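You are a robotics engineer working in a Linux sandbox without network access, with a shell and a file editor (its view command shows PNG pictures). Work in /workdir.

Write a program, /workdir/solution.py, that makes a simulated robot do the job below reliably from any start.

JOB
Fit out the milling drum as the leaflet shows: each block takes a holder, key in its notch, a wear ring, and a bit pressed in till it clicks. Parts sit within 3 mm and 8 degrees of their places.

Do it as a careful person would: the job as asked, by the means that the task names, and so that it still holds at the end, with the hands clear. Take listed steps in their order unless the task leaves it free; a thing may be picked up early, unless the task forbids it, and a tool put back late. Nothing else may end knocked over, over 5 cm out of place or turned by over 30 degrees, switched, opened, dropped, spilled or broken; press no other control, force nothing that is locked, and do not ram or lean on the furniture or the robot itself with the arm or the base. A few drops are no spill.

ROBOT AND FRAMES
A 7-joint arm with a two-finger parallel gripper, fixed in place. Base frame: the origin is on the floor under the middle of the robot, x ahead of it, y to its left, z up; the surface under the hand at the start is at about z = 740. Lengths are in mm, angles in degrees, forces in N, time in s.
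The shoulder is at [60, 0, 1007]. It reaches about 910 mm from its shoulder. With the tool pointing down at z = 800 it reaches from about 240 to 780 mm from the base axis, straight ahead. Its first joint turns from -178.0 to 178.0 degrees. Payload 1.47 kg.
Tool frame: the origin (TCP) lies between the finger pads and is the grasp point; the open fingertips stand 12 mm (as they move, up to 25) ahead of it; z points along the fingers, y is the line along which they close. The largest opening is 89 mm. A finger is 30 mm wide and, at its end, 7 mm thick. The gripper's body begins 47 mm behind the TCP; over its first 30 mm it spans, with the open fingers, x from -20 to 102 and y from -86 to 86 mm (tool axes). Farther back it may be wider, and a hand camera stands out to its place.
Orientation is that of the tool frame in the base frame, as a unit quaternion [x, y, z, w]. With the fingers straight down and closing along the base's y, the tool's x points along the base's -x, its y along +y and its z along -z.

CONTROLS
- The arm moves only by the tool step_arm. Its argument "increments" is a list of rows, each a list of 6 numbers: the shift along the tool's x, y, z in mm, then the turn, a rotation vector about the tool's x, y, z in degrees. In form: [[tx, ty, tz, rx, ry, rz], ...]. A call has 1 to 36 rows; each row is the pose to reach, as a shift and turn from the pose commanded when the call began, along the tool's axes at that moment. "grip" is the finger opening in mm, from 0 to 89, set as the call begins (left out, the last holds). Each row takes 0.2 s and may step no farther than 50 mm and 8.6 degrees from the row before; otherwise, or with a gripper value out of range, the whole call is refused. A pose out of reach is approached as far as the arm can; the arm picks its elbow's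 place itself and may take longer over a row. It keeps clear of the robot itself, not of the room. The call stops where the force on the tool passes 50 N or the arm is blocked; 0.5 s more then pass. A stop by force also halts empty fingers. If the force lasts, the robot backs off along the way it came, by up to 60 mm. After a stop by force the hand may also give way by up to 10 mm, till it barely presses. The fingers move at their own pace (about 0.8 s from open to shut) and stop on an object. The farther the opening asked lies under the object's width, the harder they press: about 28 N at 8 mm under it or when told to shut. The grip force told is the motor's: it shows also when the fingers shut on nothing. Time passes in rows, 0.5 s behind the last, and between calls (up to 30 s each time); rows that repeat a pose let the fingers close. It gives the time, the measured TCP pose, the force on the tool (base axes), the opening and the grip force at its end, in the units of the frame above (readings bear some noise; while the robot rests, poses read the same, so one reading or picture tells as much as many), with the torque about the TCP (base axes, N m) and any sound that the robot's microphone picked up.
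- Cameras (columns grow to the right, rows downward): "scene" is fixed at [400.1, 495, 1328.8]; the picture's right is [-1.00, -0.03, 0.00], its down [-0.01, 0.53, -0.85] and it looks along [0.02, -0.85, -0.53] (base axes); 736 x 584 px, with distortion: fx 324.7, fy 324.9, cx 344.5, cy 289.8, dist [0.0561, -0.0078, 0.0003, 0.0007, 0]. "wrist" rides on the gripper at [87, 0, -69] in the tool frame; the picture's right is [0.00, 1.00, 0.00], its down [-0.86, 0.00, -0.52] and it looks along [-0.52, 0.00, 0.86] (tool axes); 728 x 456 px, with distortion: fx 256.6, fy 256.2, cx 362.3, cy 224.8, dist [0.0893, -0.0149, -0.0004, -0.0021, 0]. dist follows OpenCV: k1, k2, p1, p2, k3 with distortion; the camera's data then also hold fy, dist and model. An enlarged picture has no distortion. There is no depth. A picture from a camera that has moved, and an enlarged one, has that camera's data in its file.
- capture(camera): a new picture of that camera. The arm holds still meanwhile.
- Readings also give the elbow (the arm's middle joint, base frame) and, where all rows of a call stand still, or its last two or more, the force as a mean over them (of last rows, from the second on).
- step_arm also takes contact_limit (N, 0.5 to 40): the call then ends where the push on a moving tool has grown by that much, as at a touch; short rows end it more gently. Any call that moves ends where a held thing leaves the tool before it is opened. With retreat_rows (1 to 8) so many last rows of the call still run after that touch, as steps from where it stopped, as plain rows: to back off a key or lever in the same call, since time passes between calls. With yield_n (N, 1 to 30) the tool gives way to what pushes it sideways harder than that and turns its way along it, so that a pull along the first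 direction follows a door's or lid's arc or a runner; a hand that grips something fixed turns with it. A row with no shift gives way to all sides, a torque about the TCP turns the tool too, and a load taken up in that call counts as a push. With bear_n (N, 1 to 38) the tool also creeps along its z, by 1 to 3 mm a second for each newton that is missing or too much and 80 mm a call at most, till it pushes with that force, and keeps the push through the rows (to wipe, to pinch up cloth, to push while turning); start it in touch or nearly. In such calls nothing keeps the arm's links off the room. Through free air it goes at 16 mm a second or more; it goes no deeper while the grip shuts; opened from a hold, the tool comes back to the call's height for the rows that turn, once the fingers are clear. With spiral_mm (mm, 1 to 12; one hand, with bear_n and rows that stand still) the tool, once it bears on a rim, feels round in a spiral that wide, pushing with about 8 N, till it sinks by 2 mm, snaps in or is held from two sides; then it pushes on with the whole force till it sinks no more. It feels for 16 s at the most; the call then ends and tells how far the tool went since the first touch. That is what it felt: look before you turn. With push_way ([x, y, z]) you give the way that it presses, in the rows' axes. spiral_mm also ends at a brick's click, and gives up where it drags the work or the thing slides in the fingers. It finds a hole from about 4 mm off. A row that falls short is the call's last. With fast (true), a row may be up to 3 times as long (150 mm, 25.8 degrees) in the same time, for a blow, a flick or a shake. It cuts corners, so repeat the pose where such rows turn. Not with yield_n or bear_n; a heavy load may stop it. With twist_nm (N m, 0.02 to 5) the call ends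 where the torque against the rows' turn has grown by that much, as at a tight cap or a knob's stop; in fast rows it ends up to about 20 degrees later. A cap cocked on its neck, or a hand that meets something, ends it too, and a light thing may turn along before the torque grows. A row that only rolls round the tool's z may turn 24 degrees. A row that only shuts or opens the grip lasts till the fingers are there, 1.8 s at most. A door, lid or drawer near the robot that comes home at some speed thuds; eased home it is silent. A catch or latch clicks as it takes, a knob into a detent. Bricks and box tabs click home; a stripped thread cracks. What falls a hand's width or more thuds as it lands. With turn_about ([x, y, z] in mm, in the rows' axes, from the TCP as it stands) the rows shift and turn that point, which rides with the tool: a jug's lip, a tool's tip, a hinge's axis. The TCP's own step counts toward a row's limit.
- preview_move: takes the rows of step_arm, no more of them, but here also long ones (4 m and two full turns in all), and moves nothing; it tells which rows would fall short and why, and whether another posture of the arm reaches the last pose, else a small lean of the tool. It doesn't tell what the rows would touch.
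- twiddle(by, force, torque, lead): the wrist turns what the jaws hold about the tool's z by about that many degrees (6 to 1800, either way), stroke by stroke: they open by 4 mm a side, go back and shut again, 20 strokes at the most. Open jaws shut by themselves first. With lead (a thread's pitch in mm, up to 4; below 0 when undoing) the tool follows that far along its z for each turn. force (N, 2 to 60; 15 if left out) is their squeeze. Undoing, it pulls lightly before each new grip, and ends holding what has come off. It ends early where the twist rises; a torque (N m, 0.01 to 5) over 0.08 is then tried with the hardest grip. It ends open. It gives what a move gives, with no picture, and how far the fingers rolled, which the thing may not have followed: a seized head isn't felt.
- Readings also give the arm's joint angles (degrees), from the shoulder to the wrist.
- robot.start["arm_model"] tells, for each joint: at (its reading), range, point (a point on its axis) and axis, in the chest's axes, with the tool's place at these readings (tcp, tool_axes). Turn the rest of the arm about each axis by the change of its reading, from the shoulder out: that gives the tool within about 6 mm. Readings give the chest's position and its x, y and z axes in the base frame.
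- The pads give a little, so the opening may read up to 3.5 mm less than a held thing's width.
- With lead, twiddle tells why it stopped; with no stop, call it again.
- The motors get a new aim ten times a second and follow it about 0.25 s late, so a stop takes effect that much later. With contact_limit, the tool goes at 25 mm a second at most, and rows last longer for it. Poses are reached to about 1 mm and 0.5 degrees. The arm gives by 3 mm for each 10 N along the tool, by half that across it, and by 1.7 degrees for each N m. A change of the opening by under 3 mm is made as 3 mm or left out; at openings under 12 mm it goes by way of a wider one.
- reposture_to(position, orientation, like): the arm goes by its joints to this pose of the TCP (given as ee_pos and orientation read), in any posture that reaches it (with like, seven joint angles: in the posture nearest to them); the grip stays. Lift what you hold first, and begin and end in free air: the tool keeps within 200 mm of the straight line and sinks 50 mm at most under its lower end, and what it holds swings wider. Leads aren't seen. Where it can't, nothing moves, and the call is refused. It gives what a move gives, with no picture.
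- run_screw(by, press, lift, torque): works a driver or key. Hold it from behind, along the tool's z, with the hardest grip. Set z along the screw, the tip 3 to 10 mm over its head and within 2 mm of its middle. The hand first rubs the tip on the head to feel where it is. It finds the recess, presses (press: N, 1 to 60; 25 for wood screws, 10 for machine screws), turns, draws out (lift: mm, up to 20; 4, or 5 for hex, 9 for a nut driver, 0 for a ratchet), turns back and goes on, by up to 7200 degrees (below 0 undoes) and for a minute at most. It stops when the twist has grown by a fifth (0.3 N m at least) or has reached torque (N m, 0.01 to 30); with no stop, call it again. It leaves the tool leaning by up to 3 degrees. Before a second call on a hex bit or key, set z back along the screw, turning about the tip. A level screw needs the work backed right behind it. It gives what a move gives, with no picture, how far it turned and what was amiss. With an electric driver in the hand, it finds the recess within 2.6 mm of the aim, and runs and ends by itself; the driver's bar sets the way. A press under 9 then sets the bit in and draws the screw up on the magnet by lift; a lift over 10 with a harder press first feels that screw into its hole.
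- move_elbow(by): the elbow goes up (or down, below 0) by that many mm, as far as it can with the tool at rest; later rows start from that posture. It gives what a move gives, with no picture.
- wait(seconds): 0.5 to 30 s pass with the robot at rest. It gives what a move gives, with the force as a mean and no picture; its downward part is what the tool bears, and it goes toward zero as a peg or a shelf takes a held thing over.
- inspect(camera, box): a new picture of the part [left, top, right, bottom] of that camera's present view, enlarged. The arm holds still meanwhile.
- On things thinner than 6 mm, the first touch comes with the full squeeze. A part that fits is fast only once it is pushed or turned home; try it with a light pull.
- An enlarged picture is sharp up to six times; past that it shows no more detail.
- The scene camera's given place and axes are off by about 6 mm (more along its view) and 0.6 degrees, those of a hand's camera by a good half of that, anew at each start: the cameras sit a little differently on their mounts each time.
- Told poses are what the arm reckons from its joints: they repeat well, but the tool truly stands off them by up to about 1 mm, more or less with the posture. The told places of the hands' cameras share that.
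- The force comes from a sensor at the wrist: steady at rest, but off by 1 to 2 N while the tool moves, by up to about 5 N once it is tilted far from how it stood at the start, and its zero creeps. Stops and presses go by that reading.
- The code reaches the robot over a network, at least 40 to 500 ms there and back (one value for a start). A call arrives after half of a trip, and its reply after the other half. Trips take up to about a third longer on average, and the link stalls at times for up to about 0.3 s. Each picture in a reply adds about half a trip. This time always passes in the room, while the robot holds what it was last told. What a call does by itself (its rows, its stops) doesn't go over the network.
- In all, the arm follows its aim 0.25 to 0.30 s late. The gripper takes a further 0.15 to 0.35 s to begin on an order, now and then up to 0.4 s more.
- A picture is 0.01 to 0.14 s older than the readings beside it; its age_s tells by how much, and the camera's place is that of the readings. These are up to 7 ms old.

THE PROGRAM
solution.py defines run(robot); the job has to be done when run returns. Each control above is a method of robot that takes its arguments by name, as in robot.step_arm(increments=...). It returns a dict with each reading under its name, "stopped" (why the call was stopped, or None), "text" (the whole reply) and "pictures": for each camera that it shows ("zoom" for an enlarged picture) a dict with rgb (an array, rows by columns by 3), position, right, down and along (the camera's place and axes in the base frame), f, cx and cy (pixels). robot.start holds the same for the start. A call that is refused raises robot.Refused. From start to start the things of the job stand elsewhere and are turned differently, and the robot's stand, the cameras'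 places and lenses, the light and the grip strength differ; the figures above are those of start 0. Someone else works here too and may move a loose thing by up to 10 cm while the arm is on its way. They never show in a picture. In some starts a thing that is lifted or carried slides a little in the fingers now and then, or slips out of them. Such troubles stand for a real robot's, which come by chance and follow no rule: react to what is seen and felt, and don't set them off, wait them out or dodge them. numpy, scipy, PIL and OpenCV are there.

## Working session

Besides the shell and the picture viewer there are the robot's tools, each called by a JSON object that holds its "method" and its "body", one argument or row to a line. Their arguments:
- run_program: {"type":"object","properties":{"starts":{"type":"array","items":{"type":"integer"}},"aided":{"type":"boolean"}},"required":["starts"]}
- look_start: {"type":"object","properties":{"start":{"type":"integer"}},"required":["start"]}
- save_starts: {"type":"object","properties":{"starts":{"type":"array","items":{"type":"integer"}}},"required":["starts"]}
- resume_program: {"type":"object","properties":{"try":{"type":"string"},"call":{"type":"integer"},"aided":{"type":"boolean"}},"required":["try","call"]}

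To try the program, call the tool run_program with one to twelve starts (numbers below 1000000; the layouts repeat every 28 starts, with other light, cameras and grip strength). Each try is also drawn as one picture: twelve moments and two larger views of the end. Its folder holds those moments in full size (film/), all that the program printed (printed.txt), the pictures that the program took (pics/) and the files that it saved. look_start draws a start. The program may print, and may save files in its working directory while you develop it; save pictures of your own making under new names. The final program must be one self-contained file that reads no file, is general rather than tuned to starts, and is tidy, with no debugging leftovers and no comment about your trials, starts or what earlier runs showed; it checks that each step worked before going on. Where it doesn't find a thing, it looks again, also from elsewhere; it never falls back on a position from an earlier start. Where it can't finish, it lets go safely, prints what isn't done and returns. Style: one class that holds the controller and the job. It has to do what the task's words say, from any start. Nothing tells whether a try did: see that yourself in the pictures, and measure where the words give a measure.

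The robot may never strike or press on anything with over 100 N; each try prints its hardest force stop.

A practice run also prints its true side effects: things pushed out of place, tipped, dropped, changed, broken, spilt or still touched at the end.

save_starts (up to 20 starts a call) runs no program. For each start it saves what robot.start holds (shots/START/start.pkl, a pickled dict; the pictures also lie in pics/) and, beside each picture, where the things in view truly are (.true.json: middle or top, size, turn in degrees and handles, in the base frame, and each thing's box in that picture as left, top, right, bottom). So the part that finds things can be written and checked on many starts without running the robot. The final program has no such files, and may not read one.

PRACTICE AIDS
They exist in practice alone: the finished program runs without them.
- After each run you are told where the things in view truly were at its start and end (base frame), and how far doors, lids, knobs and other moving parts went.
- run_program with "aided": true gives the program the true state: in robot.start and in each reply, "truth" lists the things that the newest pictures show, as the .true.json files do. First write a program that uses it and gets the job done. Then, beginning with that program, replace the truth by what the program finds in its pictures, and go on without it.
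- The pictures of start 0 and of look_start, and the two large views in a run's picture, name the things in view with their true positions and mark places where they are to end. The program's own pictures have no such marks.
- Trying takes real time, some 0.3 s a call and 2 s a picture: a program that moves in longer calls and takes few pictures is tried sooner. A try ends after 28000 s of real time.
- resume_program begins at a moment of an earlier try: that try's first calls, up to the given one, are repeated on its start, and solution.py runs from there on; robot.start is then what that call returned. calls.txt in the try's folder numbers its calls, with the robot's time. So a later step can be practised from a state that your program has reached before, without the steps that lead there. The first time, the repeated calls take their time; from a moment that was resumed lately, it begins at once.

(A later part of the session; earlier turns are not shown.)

```bash
cd /workdir/dev; cat p1_base.py p2_arm.py
```

```text
"""Fits out a milling drum: a holder, a wear ring and a cutter bit for each of its four blocks.

Lengths are in mm, angles in degrees, forces in N. Poses are 4 x 4 matrices in the base frame.
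"""
from contextlib import suppress
from itertools import product
from types import SimpleNamespace

import cv2
import numpy as np
from scipy import ndimage
from scipy.optimize import least_squares
from scipy.spatial import ConvexHull
from scipy.spatial.transform import Rotation

X, Y, Z = np.eye(3)


# ---------------------------------------------------------------- geometry

def unit(v):
    v = np.asarray(v, float)
    return v / (np.linalg.norm(v, axis=-1, keepdims=True) + 1e-12)


def pose(place=(0, 0, 0), turn=(0, 0, 0)):
    """The pose with this place and this rotation vector; either may be a stack."""
    place, turn = np.broadcast_arrays(np.asarray(place, float), np.asarray(turn, float))
    out = np.zeros(place.shape[:-1] + (4, 4))
    rotation = Rotation.from_rotvec(np.radians(turn).reshape(-1, 3))
    out[..., :3, :3] = rotation.as_matrix().reshape(place.shape + (3,))
    out[..., :3, 3] = place
    out[..., 3, 3] = 1
    return out


def spin(axis, angle):
    return pose(turn=np.multiply.outer(angle, axis))


def frame(place, z, x):
    """The pose at this place with this z axis, and its x axis as near as can be to x."""
    z = unit(z)
    y = unit(np.cross(z, x))
    out = pose(place)
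    out[:3, :3] = np.c_[np.cross(y, z), y, z]
    return out


def inverse(T):
    return np.linalg.inv(T)


def apply(T, points):
    return np.asarray(points, float) @ np.swapaxes(T[..., :3, :3], -1, -2) + (
        T[..., None, :3, 3] if T.ndim > 2 else T[:3, 3])


def turn_of(T):
    return Rotation.from_matrix(T[..., :3, :3]).as_rotvec(degrees=True)


def angle(a, b):
    return np.degrees(np.arccos(np.clip((unit(a) * unit(b)).sum(-1), -1, 1)))


def heading(v):
    return np.degrees(np.arctan2(v[..., 1], v[..., 0]))


def level(bearing):
    """The horizontal unit vector with this heading."""
    a = np.radians(bearing)
    return np.stack([np.cos(a), np.sin(a), 0 * a], -1)


def wrap(a):
    return (a + 180) % 360 - 180


def soft(value, edge, width):
    """A smooth step from 0 to 1 as the value passes the edge."""
    return np.clip(0.5 + (value - edge) / (2 * width), 0, 1)


def box(x, y, z):
    return np.array(list(product(x, y, z)), float)


def barrel(*profile):
    """The corners of a convex body of revolution with this (radius, height) profile."""
    return np.vstack([level(np.arange(0, 360, 22.5)) * r + Z * z for r, z in profile])


def solid(corners):
    """A convex body as its corners, its bounding planes and its bounding sphere."""
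    planes = np.unique(ConvexHull(corners).equations.round(4), axis=0)
    middle = (corners.min(0) + corners.max(0)) / 2
    return SimpleNamespace(corners=corners, planes=planes, middle=middle,
                           radius=np.linalg.norm(corners - middle, axis=1).max())


def placed(T, solids):
    back = inverse(T)
    return [SimpleNamespace(corners=apply(T, s.corners), planes=s.planes @ back,
                            middle=apply(T, s.middle), radius=s.radius) for s in solids]


def gap(points, solids, most=30.0):
    """The distance of each point from the nearest solid (below 0 inside), up to `most`."""
    flat = points.reshape(-1, 3)
    out = np.full(len(flat), float(most))
    low, high = flat.min(0) - most, flat.max(0) + most
    for s in solids:
        a, b = s.corners.min(0), s.corners.max(0)
        if (a > high).any() or (b < low).any():
            continue
        near = np.flatnonzero(((flat > a - most) & (flat < b + most)).all(1))
        depth = (s.planes[:, :3] @ flat[near].T + s.planes[:, 3:]).max(0)
        out[near] = np.minimum(out[near], depth)
    return out.reshape(points.shape[:-1])


def first_hit(origin, ways, solids, shrink=0.0):
    """How far rays from the origin along these unit vectors run till they meet a solid."""
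    out = np.full(len(ways), np.inf)
    for s in solids:
        to = s.middle - origin
        near = np.flatnonzero(to @ to - (ways @ to) ** 2 < s.radius ** 2)
        if len(near):
            rate = s.planes[:, :3] @ ways[near].T
            rate[np.abs(rate) < 1e-9] = 1e-9
            run = -(s.planes[:, :3] @ origin + s.planes[:, 3] + shrink)[:, None] / rate
            enter = np.where(rate < 0, run, 0).max(0)
            leave = np.where(rate > 0, run, np.inf).min(0)
            out[near] = np.minimum(out[near], np.where(enter < leave, enter, np.inf))
    return out


def skin(corners, pitch):
    """Points on the faces of a six-faced body whose corners are in the order of box()."""
    c = corners.reshape(2, 2, 2, 3)
    steps = [np.linspace(0, 1, int(np.linalg.norm(np.diff(c, axis=k), axis=-1).max() / pitch) + 2)
             for k in range(3)]
    t = np.array(list(product(*steps)))
    t = t[((t == 0) | (t == 1)).any(1)]
    w = np.stack([1 - t, t], -1)
    return np.einsum('ni,nj,nk,ijkd->nd', w[:, 0], w[:, 1], w[:, 2], c)


def line(a, b, count):
    """Edge points: rows of a place and a tangent."""
    a, b = np.asarray(a, float), np.asarray(b, float)
    t = np.linspace(0.1, 0.9, count)[:, None]
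    return np.hstack([a + t * (b - a), np.tile(unit(b - a), (count, 1))])


def circle(radius, centre, count, start=0, end=360):
    a = start + (np.arange(count) + 0.5) / count * (end - start)
    return np.hstack([level(a) * radius + centre, level(a + 90)])


def moved(T, edges):
    return np.hstack([apply(T, edges[:, :3]), edges[:, 3:] @ T[:3, :3].T])


# ---------------------------------------------------------------- the things of the job

BENCH_HEIGHT = 740.0

# The drum's frame lies on the bench under its middle, with x away from the side that the blocks
# lean to. A block's frame lies in the mouth of its bore, with z out of it and x to the notch.
BLOCKS = [pose(place) @ spin(Z, 180) @ spin(Y, lean) for place, lean in (
    ((63.9, -120, 108.1), 16), ((29.9, -40, 121.1), 22),
    ((-5.3, 40, 130.6), 28), ((-41.3, 120, 136.3), 34))]
BLOCK_FACE = np.vstack(
    [line((-29, -28, 0), (-29, 28, 0), 10), circle(14.1, 0, 24, 30, 330)]
    + [line((a, s * b, 0), (c, s * d, 0), count) for s in (1, -1) for a, b, c, d, count in (
        (-29, 28, 19, 28, 8), (19, 28, 29, 20, 3), (29, 20, 29, 5.6, 3), (14, 5.6, 29, 5.6, 4))])
SHELL = [pose((-78, 0, -216.5)) @ spin(Y, lean) @ pose(300 * Z) for lean in (1, 11, 21, 31)]
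DRUM = [solid(corners) for corners in (
    [box((-98.5, 98.5), (-207, 207), (0, 10))]
    + [barrel((11, 10), (9, 19)) + (x, y, 0) for x in (-74, 74) for y in (-190, 190)]
    + [apply(T, box((-26, 26), (-170, 170), (-14, 0))) for T in SHELL]
    + [np.array([(x, y + t, z) for t in (-5, 5) for x, z in ((-85, 10), (85, 10), (85, 25),
                                                             (0, 60), (-85, 70))], float)
       for y in (-140, 140)]
    + [apply(T, [(x, y, z) for y in (-28, 28)
                 for x, z in ((29, 0), (-29, 0), (-30.5, -33), (-17.5, -100), (29, -90))])
       for T in BLOCKS])]

# The bench top reaches this far in the drum's frame; its back strip holds stores.
BENCH_X, BENCH_Y = (-220, 365), (-650, 650)
STORES = [solid(box((365, 800), (-900, 900), (0, 240))), solid(box((500, 800), (-900, 900), (0, 900)))]

# A part's frame lies in its underside with z along its axis; a holder's key is on its x side.
KEY = np.array([(x, y, z) for y in (-5, 5)
                for x, z in ((12, 23), (27, 23), (27, 60.4), (21.4, 67), (12, 67))], float)
KEY_EDGES = np.vstack(
    [line((a, y, b), (c, y, d), count) for y in (-5, 5) for a, b, c, d, count in (
        (27, 25, 27, 60.4, 8), (27, 60.4, 21.5, 67, 3), (21.5, 36, 21.5, 67, 6), (15, 24, 27, 24, 3))]
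    + [line((x, -5, z), (x, 5, z), 3) for x, z in ((27, 60.4), (21.9, 67), (27, 23))])
PROFILES = {
    'holder': [((11.7, 0), (13.7, 2), (13.7, 35)), ((22, 35), (22, 75.5), (20.5, 77)),
               ((13.4, 77), (13.4, 82), (12.4, 83))],
    'ring': [((22, 0), (22, 10))],
    'bit': [((8, 0), (9.7, 2), (9.7, 44)), ((19, 44), (19, 55.5)), ((15, 55.5), (15, 62)),
            ((17.2, 62), (9, 83)), ((8.5, 83), (5, 92), (0.3, 97))]}
RIMS = {
    'holder': ((11.7, 0), (13.7, 2), (22, 35), (22, 75.5), (20.5, 77), (13.4, 82), (10.4, 83)),
    'ring': ((21.8, 10), (14.2, 10)),
    'bit': ((8, 0), (19, 44), (19, 55.5), (17.2, 62), (9, 83))}
MIDDLE = {'holder': 50.0, 'ring': 5.0, 'bit': 55.0}
PARTS = tuple(PROFILES)

# How high a fitted part's underside lies over its block's face, and how far it has to go from
# where it begins to enter. A bit's retainer bites over the last stretch, and holds it there.
SEAT = {'holder': -35.0, 'ring': 42.0, 'bit': 8.0}
TRAVEL = {'holder': 35.0, 'ring': 6.0, 'bit': 40.0}
RETAINED = 20.0

# The wooden stands: half width, height and the radius of their four holes.
STANDS = {'holder stand': (70, 36, 15), 'bit stand': (65, 40, 11.2)}
LEAFLET_TOP = np.array([112.0, 0, 265])

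SHAPES = {kind: [solid(barrel(*piece)) for piece in pieces] for kind, pieces in PROFILES.items()}
SURFACE = {kind: np.vstack([s.corners for s in solids]) for kind, solids in SHAPES.items()}
SHAPES['key'] = [solid(KEY)]
SHAPES['leaflet'] = [solid(np.array([p + Y * y for y in (-210, 210)
                                     for p in (0 * X, LEAFLET_TOP, 193 * X)]))]
SHAPES.update({kind: [solid(box((-half, half), (-half, half), (0, height)))]
               for kind, (half, height, _) in STANDS.items()})
EDGES = {kind: np.vstack([circle(r, Z * z, int(r) + 8) for r, z in rims])
         for kind, rims in RIMS.items()}
EDGES['leaflet'] = np.vstack([line(-210 * Y, 210 * Y, 40)] + [
    line(Y * y, Y * y + 0.5 * LEAFLET_TOP, 14) for y in (-210, 210)])
EDGES.update({kind: np.vstack([moved(spin(Z, a), np.vstack([
    line((half, -half, height), (half, half, height), 8), circle(hole, (37, 37, height), 14)]))
    for a in (0, 90, 180, 270)]) for kind, (half, height, hole) in STANDS.items()})

# First guesses for the joints, each with the elbow's swivel; all but the first serve near the base.
POSTURES = ((0, (0, 0, 0, 110, 0, 65, 0)), (90, (80, 20, -70, 160, 35, 40, 0)),
            (-90, (-80, 20, 70, 160, -35, 40, 0)))
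WRIST_CAMERA = frame((87, 0, -69.6), (-0.517, 0, 0.856), Y)
ALL_WAYS = np.vstack([(spin(Z, np.linspace(0, 360, count, False)) @ spin(Y, tilt))[:, :3, 2]
                      for tilt, count in ((0, 1), (20, 8), (45, 14), (70, 20), (90, 24), (110, 20),
                                          (135, 14), (160, 8), (180, 1))])
NO_PLAN = SimpleNamespace(cost=np.inf, thing=None, act=None)
FAINT = 0.3     # if a picture bears out a smaller share of a model's edges, the thing isn't there
SURE = 0.42     # from this share on, a fit is believed
GOOD = 0.56     # from this share on, no other pose is tried
IN_VIEW = 9     # so many of the hand's pieces can show in the wrist camera


def fingertip(opening):
    """How far the fingertips stand ahead of the TCP at this opening."""
    return np.sqrt(51.7 ** 2 - (opening / 2 - 10) ** 2) - 26.5


def hand_pieces(opening):
    """The hand in the tool frame, as six-faced bodies, each with the pitch to sample it at."""
    y, z = opening / 2, fingertip(opening)
    corner = z - 60 - 20 * (opening / 89) ** 0.7
    link = np.array([(x, *p) for x in (-7, 7) for p in (
        (y + 12, z - 55), (y + 18, z - 42), (y + 38, corner - 14), (y + 51, corner + 3))])
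    finger = [(box((-15.5, 15.5), (y, y + 7.5), (z - 40, z)), 4),
              (box((-8.5, 8.5), (y + 7.5, y + 14), (z - 40, z - 8)), 6),
              (box((-14, 14), (y + 2, y + 19), (z - 56, z - 38)), 8), (link, 8)]
    body = box((-25, 25), (-52, 52), (-155, -47))
    body[::2, 0] *= 1.5
    stalk = box((35, 88), (-6, 6), (-128, -112))
    stalk[4:, 2] += 32
    return finger + [(c * (1, -1, 1), pitch) for c, pitch in finger] + [
        (body, 14), (stalk, 14), (box((76, 108), (-15, 15), (-99, -65)), 12),
        (box((-55, -30), (-18, 18), (-121, -80)), 12),
        (box((-42, 42), (-55, 55), (-280, -155)), 25)]


def grips(kind, first_roll=0.0):
    """The ways to hold a part: the tool's poses in the part's frame, their widths and their costs.

    They come as arrays by style and by roll about the part's axis. A style is a pitch about the
    closing line and a place on the pads; with a pitch above 0 the camera faces the part's foot.
    """
    styles = []
    for pitch in [-8, 8, *range(-60, 61, 15)] if kind == 'ring' else range(-165, 181, 15):
        sine, cosine = abs(np.sin(np.radians(pitch))), np.cos(np.radians(pitch))
        if kind == 'ring':
            # The pads' lowest corners stay just off the bench, so far to one side of the ring's axis.
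            asides = {0: (15.5, 7.5, 23.5), 8: (10, 20), 15: (5.5, 13)}.get(
                abs(pitch), [(45 - abs(pitch)) / 5.5])
            places = [(5, np.copysign(1, pitch) * (15.5 - 3.5 * sine - aside * cosine),
                       3.5 * cosine - aside * sine, abs(pitch) / 15 + 0.5 * (k > 0))
                      for k, aside in enumerate(asides)]
        elif kind == 'holder':
            places = [(57.5, 0, 12, 0), (57.5, 6, 8, 0.5), (57.5, -6, 8, 0.5), (66, 0, 7, 0.8),
                      (55, 0, 4, 1.5)]
        else:
            places = [(50, 0, 13, 0), (50, 0, 8, 0.2), (50, 0, 4, 0.7)] + [
                (50, sign * side, 8, 0.2) for sign in (1, -1) for side in (5, 9.5)]
            if 45 <= abs(pitch) <= 135:
                places += [(24, 0, 7, 2.0), (12, 0, 7, 2.5)]
        styles += [(pitch, *place) for place in places]
    pitch, height, side, reach, cost = np.array(styles).T[..., None]
    rolls = first_roll + np.arange(0, 360, 15)
    centred = pose(height[..., None] * Z) @ spin(Z, rolls) @ spin(Y, 180 - pitch)
    widths = np.where(height < 44, 19.4, 38.0) if kind == 'bit' else np.full(height.shape, 44.0)
    bulge, across = np.zeros(centred.shape[:2]), level(rolls)[:, 1]
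    if kind == 'holder':
        # The key may lie under a pad; unless it lies flat on it, the holder is apt to roll.
        x, y, z = np.moveaxis(apply(inverse(centred), KEY_EDGES[:, :3]), -1, 0)
        under = (np.abs(x + side[..., None]) < 16) & (z < reach[..., None] + 0.5)
        bulge = np.maximum(0, (np.abs(y) * under).max(-1) - 22)
        cost = cost + np.minimum(bulge, 1) * np.where(np.abs(across) > 0.99, 1, 4)
    shift = np.stack(np.broadcast_arrays(-side, -np.sign(across) * bulge / 2,
                                         reach - fingertip(widths + bulge)), -1)
    found = centred @ pose(shift), widths + bulge, cost + np.abs(pitch) / 90 + 0 * bulge
    if kind != 'holder':
        return found
    # A holder also just fits between the fingers end to end.
    endwise = (pose(41.5 * Z) @ spin(Z, rolls) @ spin(Y, 90) @ spin(Z, [[90], [-90]])
               @ pose(Z * (8 - fingertip(83))))
    return tuple(map(np.vstack, zip(found, (endwise, np.full((2, 24), 83.0), np.full((2, 24), 6.0)))))


def overhang(kind, grip):
    """How far short of its seat a part is when the pads of this grip come down on the ring."""
    if kind != 'bit':
        return np.zeros(grip.shape[:-2])
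    pad = apply(grip, skin(box((-15.5, 15.5), (0, 0.1), fingertip(38) - np.array([40, 0])), 2))
    over_ring = np.hypot(pad[..., 0], pad[..., 1]) < 13
    return np.maximum(0, 44.5 - np.where(over_ring, pad[..., 2], np.inf).min(-1))


def ways_out(tools):
    """Two ways along which the fingers slide off a part: the most upward one, and straight back."""
    closing = tools[..., :3, 1]
    return np.array([unit(Z - closing * closing[..., 2:]), -tools[..., :3, 2]])


def cheapest(plans):
    """The plan to prefer: a cheap one, that fits the part at once, of a part already looked at."""
    return min((plan for plan in plans if plan.cost < np.inf), default=NO_PLAN,
               key=lambda plan: plan.cost + 2 * (plan.act == 'shift') - 2 * plan.thing.examined)


class Trouble(Exception):
    """A step didn't work out."""


class Lost(Trouble):
    """A step didn't work out, and a part has to be looked for again."""

    def __init__(self, why, thing):
        super().__init__(why)
        self.thing = thing


class DrumFitter:
    """The controller and the job."""

    def __init__(self, robot):
        self.robot = robot
        self.held = None                # the part in the fingers
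        self.sounds = []
        self.read(robot.start)
        self.chest = pose(robot.start['chest position'])
        self.chest[:3, :3] = np.transpose(robot.start['chest axes'])
        self.arm = {key: np.array(value, float) for key, value in robot.start['arm_model'].items()}
        self.shoulder = apply(self.chest, self.arm['point'][1])
        self.lens = robot.start['pictures']['wrist']
        self.mount = np.eye(4)          # the wrist camera's true pose in its told pose
        self.wood = None                # the bench's colour in the wrist camera
        self.bench = BENCH_HEIGHT
        self.drum = None
        self.things = []
        self.mishaps = []               # tool poses at which something went wrong
        self.refuted = {kind: [] for kind in PARTS}     # spots where a close look found no part
        self.setbacks = {kind: np.zeros(len(BLOCKS)) for kind in PARTS}
        self.sound_up_to = None         # the last stage after which the drum was looked over

    # ------------------------------------------------------------ the arm

    def read(self, reply):
        self.reply = reply
        self.tool = pose(reply['ee_pos'],
                         Rotation.from_quat(reply['orientation']).as_rotvec(degrees=True))
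        self.joints = np.array(reply['joint angles'], float)
        self.opening = reply['gripper_width']
        self.sounds.append(str(reply.get('heard', '')))
        if self.held is not None and (self.opening < 6 or 'left the tool' in str(reply.get('stopped'))):
            thing, self.held = self.held, None
            thing.pose = self.tool @ thing.in_hand
            raise Lost(f'the {thing.kind} slipped out of the fingers', thing)
        return reply

    def forward(self, joints):
        """For a stack of joint angles: the tool's poses, and the joints' points and axes."""
        arm = self.arm
        T = np.tile(self.chest, (len(joints), 1, 1))
        points, axes = [], []
        for point, axis, turned in zip(arm['point'], unit(arm['axis']), (joints - arm['at']).T):
            points.append(T[:, :3, :3] @ point + T[:, :3, 3])
            axes.append(T[:, :3, :3] @ axis)
            step = spin(axis, turned)
            step[:, :3, 3] = point - step[:, :3, :3] @ point
            T = T @ step
        tool = frame(arm['tcp'], arm['tool_axes'][2], arm['tool_axes'][0])
        return T @ tool, np.stack(points, 1), np.stack(axes, 1)

    def solve(self, poses, q, swivel):
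        """Joint angles near q for a stack of poses, with the elbow swung so many mm to the left,
        and the strain of each: 0 if easy, more near the arm's limits, infinite if out of reach."""
        left = unit(np.cross(Z, poses[:, :3, 3] - 247 * poses[:, :3, 2] - self.shoulder))
        for _ in range(20):
            T, points, axes = self.forward(q)
            aside = swivel - ((points[:, 3] - self.shoulder) * left).sum(1)
            miss = np.c_[poses[:, :3, 3] - T[:, :3, 3], 4 * turn_of(poses @ inverse(T)), 0.1 * aside]
            swing = np.radians(np.cross(axes, points[:, 3:4] - points)) @ left[..., None]
            swing[:, 3:] = 0
            J = np.concatenate([np.radians(np.cross(axes, T[:, None, :3, 3] - points)), 4 * axes,
                                0.1 * swing], 2)
            step = (J @ np.linalg.solve(J.transpose(0, 2, 1) @ J + 0.03 * np.eye(7),
                                        miss[..., None]))[..., 0]
            q = q + step * np.minimum(1, 25 / (np.abs(step).max(1, keepdims=True) + 1e-9))
            q[:, 3] = np.clip(q[:, 3], 26, 179)
        q = wrap(q)
        strain = (np.maximum(0, 55 - q[:, 3]) / 25 + np.maximum(0, q[:, 3] - 145) / 20
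                  + np.maximum(0, 25 - q[:, 5]) / 25 + np.maximum(0, q[:, 5] - 130) / 30
                  + np.maximum(0, np.abs(q[:, 4]) - 90) / 50
                  + np.maximum(0, np.abs(q[:, 6]) - 120) / 60 + np.abs(swivel) / 90
                  + np.maximum(0, np.abs(q[:, 1]) - 15) * (q[:, 3] > 140) / 20)
        low, high = self.arm['range'].T
        fine = ((np.linalg.norm(miss[:, :6], axis=1) < 1)
                & (q > low + 6).all(1) & (q < high - 6).all(1))
        return q, np.where(fine, strain, np.inf)

    def postures(self, poses, like=None):
        """The easiest joint angles for a stack of poses (or those near `like`), and their strain."""
        if like is not None:
            q = np.broadcast_to(like, (len(poses), 7))
            T, points, _ = self.forward(q)
            left = unit(np.cross(Z, T[:, :3, 3] - 247 * T[:, :3, 2] - self.shoulder))
            return self.solve(poses, q, ((points[:, 3] - self.shoulder) * left).sum(1))
        wrist = poses[:, :3, 3] - 247 * poses[:, :3, 2] - self.shoulder
        joints, strain = np.zeros((len(poses), 7)), np.full(len(poses), np.inf)
        todo = np.arange(len(poses))
        for swivel, seed in POSTURES:
            q = np.tile(np.array(seed, float), (len(todo), 1))
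            q[:, 0] += heading(wrist[todo])
            twist = inverse(self.forward(q)[0]) @ poses[todo]
            q[:, 6] = np.degrees(np.arctan2(twist[:, 1, 0] - twist[:, 0, 1],
                                            twist[:, 0, 0] + twist[:, 1, 1]))
            q, cost = self.solve(poses[todo], q, swivel)
            better = (cost < strain[todo]) | (swivel == 0)
            joints[todo[better]], strain[todo[better]] = q[better], cost[better]
            todo = np.flatnonzero((strain > 1.2) & (np.linalg.norm(wrist, axis=1) < 380))
            if not len(todo):
                break
        return joints, strain

    def follow(self, poses, pace=45.0, **options):
        """Moves the tool through these poses; returns why it was stopped, or None."""
        path, last = [], self.tool
        for T in poses:
            shift, turn = T[:3, 3] - last[:3, 3], turn_of(inverse(last) @ T)
            count = int(max(np.linalg.norm(shift) / pace, np.linalg.norm(turn) / 7.5)) + 1
            path += [pose(shift * t) @ last @ pose(turn=turn * t)
                     for t in np.arange(1, count + 1) / count]
            last = T
        start = self.tool
        for k in range(0, len(path), 36):
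            steps = inverse(start) @ np.array(path[k:k + 36])
            rows = np.hstack([steps[:, :3, 3], turn_of(steps)])
            if self.read(self.robot.step_arm(increments=rows.tolist(), **options))['stopped']:
                return self.reply['stopped']
            start = path[k:k + 36][-1]
        return None

    def offset(self, T):
        """How far the tool is from this pose, with a degree counted as 2 mm."""
        miss = inverse(self.tool) @ T
        return max(np.linalg.norm(miss[:3, 3]), 2 * np.linalg.norm(turn_of(miss)))

        self.read(self.robot.step_arm(increments=[[0.0] * 6], grip=float(np.clip(opening, 0, 89))))
```

```bash
cd /workdir/dev; cat p3_cam.py p4_move.py
```

```text
    # ------------------------------------------------------------ pictures

    def view(self, picture, on_hand=True):
        """A picture with its camera, and with the hand as it stood when it was taken."""
        told = frame(picture['position'], picture['along'], picture['right'])
        lab = cv2.cvtColor(picture['rgb'].astype(np.float32) / 255, cv2.COLOR_RGB2Lab)
        return SimpleNamespace(
            rgb=picture['rgb'], lab=cv2.GaussianBlur(lab, (0, 0), 0.8) * np.float32([1, 1.3, 1.3]),
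            told=told, camera=told @ self.mount if on_hand else told, lens=picture,
            tool=self.tool, maps=None,
            hand=placed(self.tool, [solid(c) for c, _ in hand_pieces(self.opening)[:IN_VIEW]]))

    @staticmethod
    def pixels(camera, lens, points):
        """Where points show in a picture; far outside it if they are out of the lens's field."""
        p = (points - camera[:3, 3]) @ camera[:3, :3]
        depth = np.maximum(p[..., 2], 1e-3)
        x, y = p[..., 0] / depth, p[..., 1] / depth
        r2 = x * x + y * y
        if 'dist' in lens:
            k1, k2, p1, p2, k3 = lens['dist']
            gain = 1 + r2 * (k1 + r2 * (k2 + r2 * k3))
            x, y = (x * gain + 2 * p1 * x * y + p2 * (r2 + 2 * x * x),
                    y * gain + 2 * p2 * x * y + p1 * (r2 + 2 * y * y))
        out = np.stack([lens['cx'] + lens['f'] * x, lens['cy'] + lens.get('fy', lens['f']) * y], -1)
        out[r2 > 4] = -1000
        return out.astype(np.float32)

    def sample(self, view, image, points, outside=np.nan):
        """The image's values where the points show."""
        at = self.pixels(view.camera, view.lens, points).reshape(-1, 2)
        count = len(at)
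        at = np.pad(at, ((0, -count % 512), (0, 0))).reshape(-1, 512, 2)
        values = cv2.remap(image, at, None, cv2.INTER_LINEAR, borderValue=(outside,) * 4)
        return values.reshape(-1, *image.shape[2:])[:count].reshape(
            points.shape[:-1] + image.shape[2:])

    @staticmethod
    def in_sight(view, points, solids, shrink=0.5):
        """Which of the points no solid hides."""
        eye = view.camera[:3, 3]
        return first_hit(eye, unit(points - eye), solids, shrink) > np.linalg.norm(
            points - eye, axis=1)

    def photograph(self, points):
        """An enlarged wrist picture that holds these points."""
        at = self.pixels(self.tool @ WRIST_CAMERA @ self.mount, self.lens, points)
        size = np.array(self.lens['rgb'].shape[1::-1])
        low, high = np.clip(at.min(0), 0, size), np.clip(at.max(0), 0, size)
        half = size / 2 * np.clip(((high - low) / size).max(), 1 / 6, 1)
        middle = np.clip((low + high) / 2, half, size - half)
        area = np.r_[middle - half, middle + half].round().astype(int).tolist()
        return self.view(self.robot.inspect(camera='wrist', box=area)['pictures']['zoom'])

    # ------------------------------------------------------------ fitting models to edges

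    def seek(self, view, edges, reach):
        """Looks across each model edge for the picture's edge, up to `reach` mm to either side.

        Returns the directions looked along, how far off the edges lie, and how clear they are.
        """
        points, tangents = edges[:, :3], edges[:, 3:]
        rays = points - view.camera[:3, 3]
        across = unit(np.cross(rays, tangents))
        pixel = np.median(rays @ view.camera[:3, 2]) / view.lens['f']
        reach = max(reach, 2 * pixel)
        count = int(np.clip(reach / (0.6 * pixel), 4, 24))
        step = reach / count
        offsets = np.arange(-count - 2, count + 3) * step
        probes = (points[:, None, None] + offsets[:, None, None] * across[:, None, None]
                  + np.array([-1, 0, 1])[:, None] * max(0.7, 1.5 * pixel) * tangents[:, None, None])
        colour = self.sample(view, view.lab, probes).mean(2)
        change = np.linalg.norm(colour[:, 2:] - colour[:, :-2], axis=2) / min(1, step / pixel)
        inside = np.isfinite(change[:, count + 1])
        change = np.nan_to_num(change)
        before, here, after = change[:, :-2], change[:, 1:-1], change[:, 2:]
        offsets = offsets[2:-2]
        merit = (np.sqrt(here) * ((here > before) & (here >= after))
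                 * np.exp(-1.2 * (offsets / reach) ** 2))
        best = np.arange(len(edges)), merit.argmax(1)
        bend = np.minimum(before[best] - 2 * here[best] + after[best], -1e-6)
        shift = offsets[best[1]] + step * np.clip((before[best] - after[best]) / (2 * bend), -1, 1)
        clear = soft(here[best], 3.5, 2.5) * (merit[best] > 0)
        return SimpleNamespace(points=points[inside], across=across[inside], shift=shift[inside],
                               clear=clear[inside], inside=inside, pixel=pixel, reach=reach)

    @staticmethod
    def robust_step(J, shift, clear, scale, stiffness, pull):
        """The parameter change that best explains the shifts, with little heed to stray ones."""
        change = np.zeros(J.shape[1])
        for widen in (3, 2, 1.4, 1, 1):
            weight = clear / (1 + ((shift - J @ change) / (scale * widen)) ** 2) ** 2
            change = np.linalg.solve((J.T * weight) @ J + np.diag(stiffness + 1e-2),
                                     (J.T * weight) @ shift + stiffness * pull)
        return change

    def fit(self, T, model, views, reaches, stiffness=0.0, anchor=None, calibrate=False):
        """Refines a pose till the edges that model(T, view) gives lie on the pictures' edges.

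        `stiffness` ties the pose to the anchor pose (at first, to itself), in its own axes.
        With `calibrate`, the wrist camera's mount is refined too.
        """
        anchor = T if anchor is None else anchor
        stiffness = np.broadcast_to(stiffness, 6)
        if calibrate:
            stiffness = np.r_[stiffness, 0.05, 0.05, 0.05, 4, 4, 4]
        for reach in reaches:
            rows, found = [], []
            for view in views:
                edges = model(T, view)
                if len(edges):
                    e = self.seek(view, edges, reach)
                    rows.append(np.hstack([
                        sign * np.hstack([e.across @ F[:3, :3], np.radians(
                            np.cross(e.points - F[:3, 3], e.across)) @ F[:3, :3]])
                        for sign, F in [(1, T), (-1, view.camera)][:1 + calibrate]]))
                    found.append(np.c_[e.shift, e.clear, np.full(len(e.shift), e.reach / 3)])
            if not rows:
                break
            pull = np.concatenate([np.r_[D[:3, 3], turn_of(D)] for D in [
                inverse(T) @ anchor, inverse(self.mount)][:1 + calibrate]])
            change = self.robust_step(np.vstack(rows), *np.vstack(found).T, stiffness, pull)
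            T = T @ pose(change[:3], change[3:6])
            if calibrate:
                self.mount = self.mount @ pose(change[6:9], change[9:])
                for view in views:
                    view.camera = view.told @ self.mount
        return T

    def agreement(self, T, model, views, slack=0.7):
        """The share of a model's visible edges that the pictures bear out."""
        marks = [np.zeros(8)]
        for view in views:
            edges = model(T, view)
            if len(edges):
                e = self.seek(view, edges, 2 * slack)
                marks.append(e.clear * np.exp(-0.5 * (e.shift / max(slack, 0.7 * e.pixel)) ** 2))
        return np.concatenate(marks).mean()

    def best_fit(self, starts, model, views, reaches, stiffness=0.0):
        """The best of the fits from several starting poses, with its agreement."""
        rough = [self.fit(T, model, views, reaches[:2], stiffness) for T in starts]
        rough.sort(key=lambda T: -self.agreement(T, model, views, reaches[1] / 4))
        fits = [self.fit(T, model, views, reaches[1:], stiffness) for T in rough[:4]]
        marks = [self.agreement(T, model, views) for T in fits]
        return fits[np.argmax(marks)], max(marks)

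    # ------------------------------------------------------------ finding the drum

    def drum_edges(self, T, view):
        edges = moved(T, np.vstack([moved(block, BLOCK_FACE) for block in BLOCKS]))
        return edges[self.in_sight(view, edges[:, :3], view.hand + placed(T, DRUM), 1.0)]

    def spot_drum(self, views):
        """The drum's rough pose from its row of yellow blocks, and how well that matches."""
        pitch = 5.0
        axis = np.arange(-1000, 1000, pitch)
        plane = np.stack([*np.meshgrid(axis, axis), np.full((len(axis),) * 2, self.bench + 100)], -1)
        layers = []
        for view in views:
            r, g, b = np.moveaxis(np.log(view.rgb.astype(np.float32) + 8), -1, 0)
            yellow = soft(g - b, 0.8, 0.15) * soft(r - g, 0.55, -0.1) * soft(g, 4.0, 0.2)
            layers.append(self.sample(view, yellow, plane))
        seen = np.isfinite(layers)
        yellow = (np.nansum(layers, 0) / np.maximum(seen.sum(0), 1)).astype(np.float32)
        yellow[np.abs(np.linalg.norm(plane[..., :2], axis=-1) - 600) > 400] = 0
        local = plane[160:241, 160:241] * (1, 1, 0)
        best = 0, None
        for yaw in range(0, 360, 4):
            back = apply(spin(Z, -yaw), local)
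            template = sum((np.abs(back - apply(T, (0, 0, -25)) * (1, 1, 0)) < (40, 30, 1)).all(-1)
                           for T in BLOCKS).astype(np.float32)
            template = template / template.sum() - 1.5 / template.size
            match = cv2.filter2D(yellow, -1, template)
            match[angle(plane * (1, 1, 0), level(yaw)) > 60] = 0
            at = np.unravel_index(match.argmax(), match.shape)
            if match[at] > best[0]:
                best = match[at], pose(plane[at] - 100 * Z, Z * yaw)
        return best

    # ------------------------------------------------------------ getting about

    def obstacles(self, *ignored):
        """All that the hand has to keep clear of, but for the bench and the ignored things."""
        solids = [] if self.drum is None else placed(self.drum, DRUM + STORES)
        for thing in self.things:
            if thing is not self.held and not any(thing is other for other in ignored):
                solids += placed(thing.pose, SHAPES[thing.kind] + SHAPES['key'] * thing.keyed)
        return solids

    def hand_points(self, opening, coarse=1.0):
        return np.vstack([skin(c, pitch * coarse) for c, pitch in hand_pieces(opening)])

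    def moving_points(self):
        """Points on the hand and on what it holds, in the tool frame."""
        held = [] if self.held is None else [apply(self.held.in_hand, SURFACE[self.held.kind])]
        return np.vstack([self.hand_points(self.opening, 2)] + held)

    def room(self, poses, points, solids, most=30.0):
        """For each tool pose, how far these points of the tool stay from solids and bench."""
        world = apply(poses, points)
        return np.minimum(gap(world, solids, most), world[..., 2] - self.bench).min(-1)

    def raised(self, T, height, like):
        """A clear way up from a pose to this height, as upright a one as the arm and the things
        about allow: the poses at its bend and at its top, and the joints there."""
        out = unit((T[:3, 3] - self.shoulder) * (1, 1, 0))
        away, left, upright = box((0, -30, -60, -100, -150, 40, 80), (0, -25, 25, -60, 60, -110, 110),
                                  (0, 0.55)).T
        rise = max(0, height - T[2, 3])
        tops = np.outer(away, out) + np.outer(left, np.cross(Z, out)) + Z * rise
        bends = np.where(upright[:, None] > 0, np.outer(upright * rise, Z), tops / 2)
        joints, strain = self.postures(pose(np.vstack([tops, bends])) @ T, like)
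        costs = strain.reshape(2, -1).max(0) + np.hypot(away, left) / 100 + upright
        points, solids = self.moving_points(), self.obstacles()
        for k in np.argsort(costs):
            if np.isfinite(costs[k]) and costs[k] == costs.min():
                count = int(np.linalg.norm(tops[k]) / 25) + 3
                shifts = np.linspace([0 * Z, bends[k]], [bends[k], tops[k]], count, axis=1)
                room = self.room(pose(shifts.reshape(-1, 3)) @ T, points, solids, 10)
                costs[k] += (room[0] - room.min()) / 2 if room.min() > min(room[0], 4) - 2 else np.inf
        best = costs.argmin()
        if np.isfinite(costs[best]):
            return pose([bends[best], tops[best]]) @ T, joints[best]
        return None

    def route(self, goal, like, floor):
        """The lowest clear way to the goal: the way up, the joints to cross over to, the way down."""
        points, solids = self.moving_points(), self.obstacles()
        ends = self.room(np.array([self.tool, goal]), points, solids)
        lowest = max(floor, min(self.tool[2, 3], goal[2, 3]))
        if self.held is None and self.offset(goal) > 120:
            lowest = max(lowest, self.bench + 140)
        best = -np.inf, None
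        for height in np.arange(lowest, max(lowest, self.bench + 420) + 1, 30):
            up, down = self.raised(self.tool, height, self.joints), self.raised(goal, height, like)
            if up is None or down is None:
                continue
            count = int(np.abs(down[1] - up[1]).max() / 3) + 2
            path = self.forward(np.linspace(up[1], down[1], count))[0]
            near = np.linalg.norm(path[:, None, :3, 3] - [self.tool[:3, 3], goal[:3, 3]], axis=2)
            wanted = np.minimum(25, (np.minimum(ends, 25) - 3 + 0.12 * near).min(1))
            spare = (self.room(path, points, solids) - wanted).min()
            if spare > best[0]:
                best = spare, (up[0], down[1], [down[0][0], goal])
            if spare >= 0:
                break
        return best[1] if best[0] > -8 else None

    def swing(self, joints):
        """Turns the joints evenly to these angles, in hops so short that each goes straight."""
        count = int((np.abs(joints - self.joints) / [50, 35, 50, 50, 70, 60, 120]).max()) + 1
        hops = np.linspace(self.joints, joints, count + 1)[1:]
        for hop, T in zip(hops, self.forward(hops)[0]):
            try:
                stopped = self.read(self.robot.reposture_to(
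                    position=T[:3, 3].tolist(), like=hop.tolist(),
                    orientation=Rotation.from_matrix(T[:3, :3]).as_quat().tolist()))['stopped']
            except self.robot.Refused:
                stopped = self.follow(self.forward(np.linspace(self.joints, hop, 8)[1:])[0])
                stopped = stopped or (self.offset(T) > 10 and 'the arm is in its own way')
            if stopped:
                return stopped
        return None

    def travel(self, goal, floor=0.0, then=None):
        """Takes the hand to a pose in free air, in the posture that suits the pose after it."""
        then = goal if then is None else then
        way = self.route(goal, self.postures(then[None])[0][0], floor)
        stopped = 'no clear way'
        if way is not None:
            up, joints, down = way
            stopped = self.offset(up[-1]) > 3 and self.follow(up)
            stopped = stopped or self.swing(joints)
            for path in (down, [goal]):
                if not stopped and self.offset(goal) > 3:
                    stopped = self.follow(path)
        if self.offset(goal) > 5:
            self.mishaps.append(then)
            self.note('short', inverse(goal) @ self.tool, self.joints.round())
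            raise Trouble(f"the arm didn't get where it was sent ({stopped or 'out of reach'})")

    # ------------------------------------------------------------ the first look round

    def aimed(self, target, distance, way, side):
        """The tool pose from which the wrist camera looks straight at the target."""
        T = frame((0, 0, 0), way, side)
        return pose(target - apply(T @ WRIST_CAMERA, Z * distance)) @ T

    def overhead(self, spot, half=250.0, height=490.0):
        """A picture of this patch of the bench from above it, or as near to that as the arm gets."""
        out = (spot - self.shoulder) * (1, 1, 0)
        distance, out = np.linalg.norm(out), unit(out)
        reach = np.clip(distance, 370, 700)
        eye = self.shoulder * (1, 1, 0) + out * reach + Z * (self.bench + height)
        lean = np.degrees(np.arctan2(distance - reach, height)) + 16
        self.travel(self.aimed(eye, 0, np.tan(np.radians(lean)) * out - Z, out),
                    eye[2] - 160)
        left = np.cross(Z, out)
        return self.photograph(spot * (1, 1, 0) + Z * self.bench
                               + half * np.array([out, -out, left, -left]))

    def find_drum(self):
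        """Finds the drum, and calibrates the wrist camera on the faces of its blocks."""
        match, guess = self.spot_drum([self.view(self.robot.start['pictures']['scene'], False)])
        spots = [guess[:3, 3]] if match > 0.05 else []
        spots += [self.shoulder + 520 * level(heading(self.tool[:3, 3] - self.shoulder) + a)
                  for a in (0, -40, 40, -80, 80)]
        for spot in spots:
            views = [self.overhead(spot)]
            match, guess = self.spot_drum(views)
            if match < 0.2:
                continue
            starts = [guess @ pose((x, y, 0), Z * yaw)
                      for x, y, yaw in product((-10, 0, 10), (-10, 0, 10), (-4, 0, 4))]
            T, mark = self.best_fit(starts, self.drum_edges, views, (10, 7, 5, 4, 3),
                                    [0, 0, 0.05, 1e4, 1e4, 0])
            if mark > 0.55:
                self.drum = T
                break
        else:
            raise Trouble("didn't find the drum")
        faces = apply(self.drum, np.vstack([moved(T, BLOCK_FACE)[:, :3] for T in BLOCKS]))
        middle, axes = faces.mean(0), self.drum[:3, :3]
        for way, side in (((0.6, 0, -1), X), ((0.2, 0.15, -1), Y), ((0, 0, -1), X),
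                          ((0.2, -0.15, -1), -Y)):
            poses = np.array([self.aimed(middle, distance, axes @ way, axes @ side)
                              for distance in range(300, 460, 20)])
            usable = np.isfinite(self.postures(poses)[1]) & (poses[:, 2, 3] > self.bench + 315)
            if usable.any():
                self.travel(poses[usable.argmax()], self.bench + 315)
                views.append(self.photograph(middle + 1.1 * (faces - middle)))
        self.calibrate(views, faces)
        self.bench = self.drum[2, 3]
        return views

    def calibrate(self, views, faces):
        """Solves for the camera's mount and the drum's pose from several pictures of it."""
        local = apply(inverse(self.drum), faces[::10])
        seen = []
        for view in views:
            starts = [pose(view.camera[:3, :2] @ shift) @ self.drum
                      for shift in product((-12, -6, 0, 6, 12), repeat=2)]
            T, mark = self.best_fit(starts, self.drum_edges, [view], (6, 4, 3, 2, 1.5),
                                    [0, 0, 0.05, 300, 300, 30])
            if mark > 0.55:
                seen.append((view, apply(inverse(view.camera) @ T, local)))
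        if len(seen) < 3:
            raise Trouble("couldn't make out the drum's blocks")

        def unpack(x):
            return pose(x[:3], x[3:6]), self.drum @ pose(x[6:9], Z * x[9])

        def misses(x):
            mount, drum = unpack(x)
            return np.concatenate([x[:6] * [0.2, 0.2, 0.2, 2, 2, 2]] + [
                (apply(view.told @ mount, points) - apply(drum, local)).ravel()
                for view, points in seen])

        self.mount, self.drum = unpack(least_squares(misses, np.zeros(10)).x)
        for view in views:
            view.camera = view.told @ self.mount
        self.drum = self.fit(self.drum, self.drum_edges, [view for view, _ in seen],
                             (3, 2, 1.5, 1, 1), [0, 0, 0, 1e4, 1e4, 0], calibrate=True)

    def survey(self, near=None):
        """Pictures of the bench or a patch of it, so close that each spot shows in several."""
        if near is None:
            spots = [(x, way * y, 0) for x, way in ((-70, 1), (170, -1)) for y in range(-460, 461, 230)]
            half, height = 250, 490
        else:
            x, y, _ = apply(inverse(self.drum), near)
            spots = [(np.clip(x + a, -130, 260), y + b, 0)
                     for a, b in ((-90, -110), (90, -110), (90, 110), (-90, 110))]
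            half, height = 230, 440
        views = []
        for spot in apply(self.drum, spots):
            with suppress(Trouble):
                views.append(self.overhead(spot, half, height))
        if not views:
            raise Trouble("couldn't get a look at the bench")
        return views

    def close_look(self, spot, count=3, half=65.0, facing=None):
        """Pictures of what lies about this spot, from near by and from different sides, or from
        the side that a given direction faces."""
        out = unit((spot - self.shoulder) * (1, 1, 0))
        solids = self.obstacles()
        poses, costs = [], []
        for tilt, bearing, distance, dip in product((15, 35, 55), range(0, 360, 45),
                                                    (200, 270, 350), (0, 22)):
            way = level(heading(out) + bearing) * np.tan(np.radians(tilt)) - Z
            camera = frame(spot - distance * unit(way), way, np.cross(out, Z)) @ spin(X, -dip)
            poses.append(camera @ inverse(WRIST_CAMERA))
            costs.append(distance / 100 + abs(tilt - 30) / 30)
        poses = np.array(poses)
        ways = apply(poses, WRIST_CAMERA[:3, 3:].T)[:, 0] - spot
        costs = np.array(costs) + self.postures(poses)[1] + np.maximum(0, poses[:, 2, 2] + 0.6) * 5
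        costs[self.room(poses, self.hand_points(self.opening, 2), solids) < 22] = np.inf
        beyond = [s for s in solids if gap(spot[None], [s])[0] > 12]
        costs[first_hit(spot, unit(ways), beyond) < np.linalg.norm(ways, axis=1)] += 3
        if facing is not None:
            costs += angle(ways, facing) / 12
        views, misses = [], 0
        while len(views) < count and np.isfinite(costs.min()):
            best = costs.argmin()
            costs += 5 * np.maximum(0, 1 - angle(ways, ways[best]) / 55)
            costs[best] = np.inf
            try:
                self.travel(poses[best])
            except Trouble:
                misses += 1
                if misses > 2:
                    raise
                continue
            views.append(self.photograph(spot + half * np.vstack([np.eye(3), -np.eye(3)])))
        return views
```

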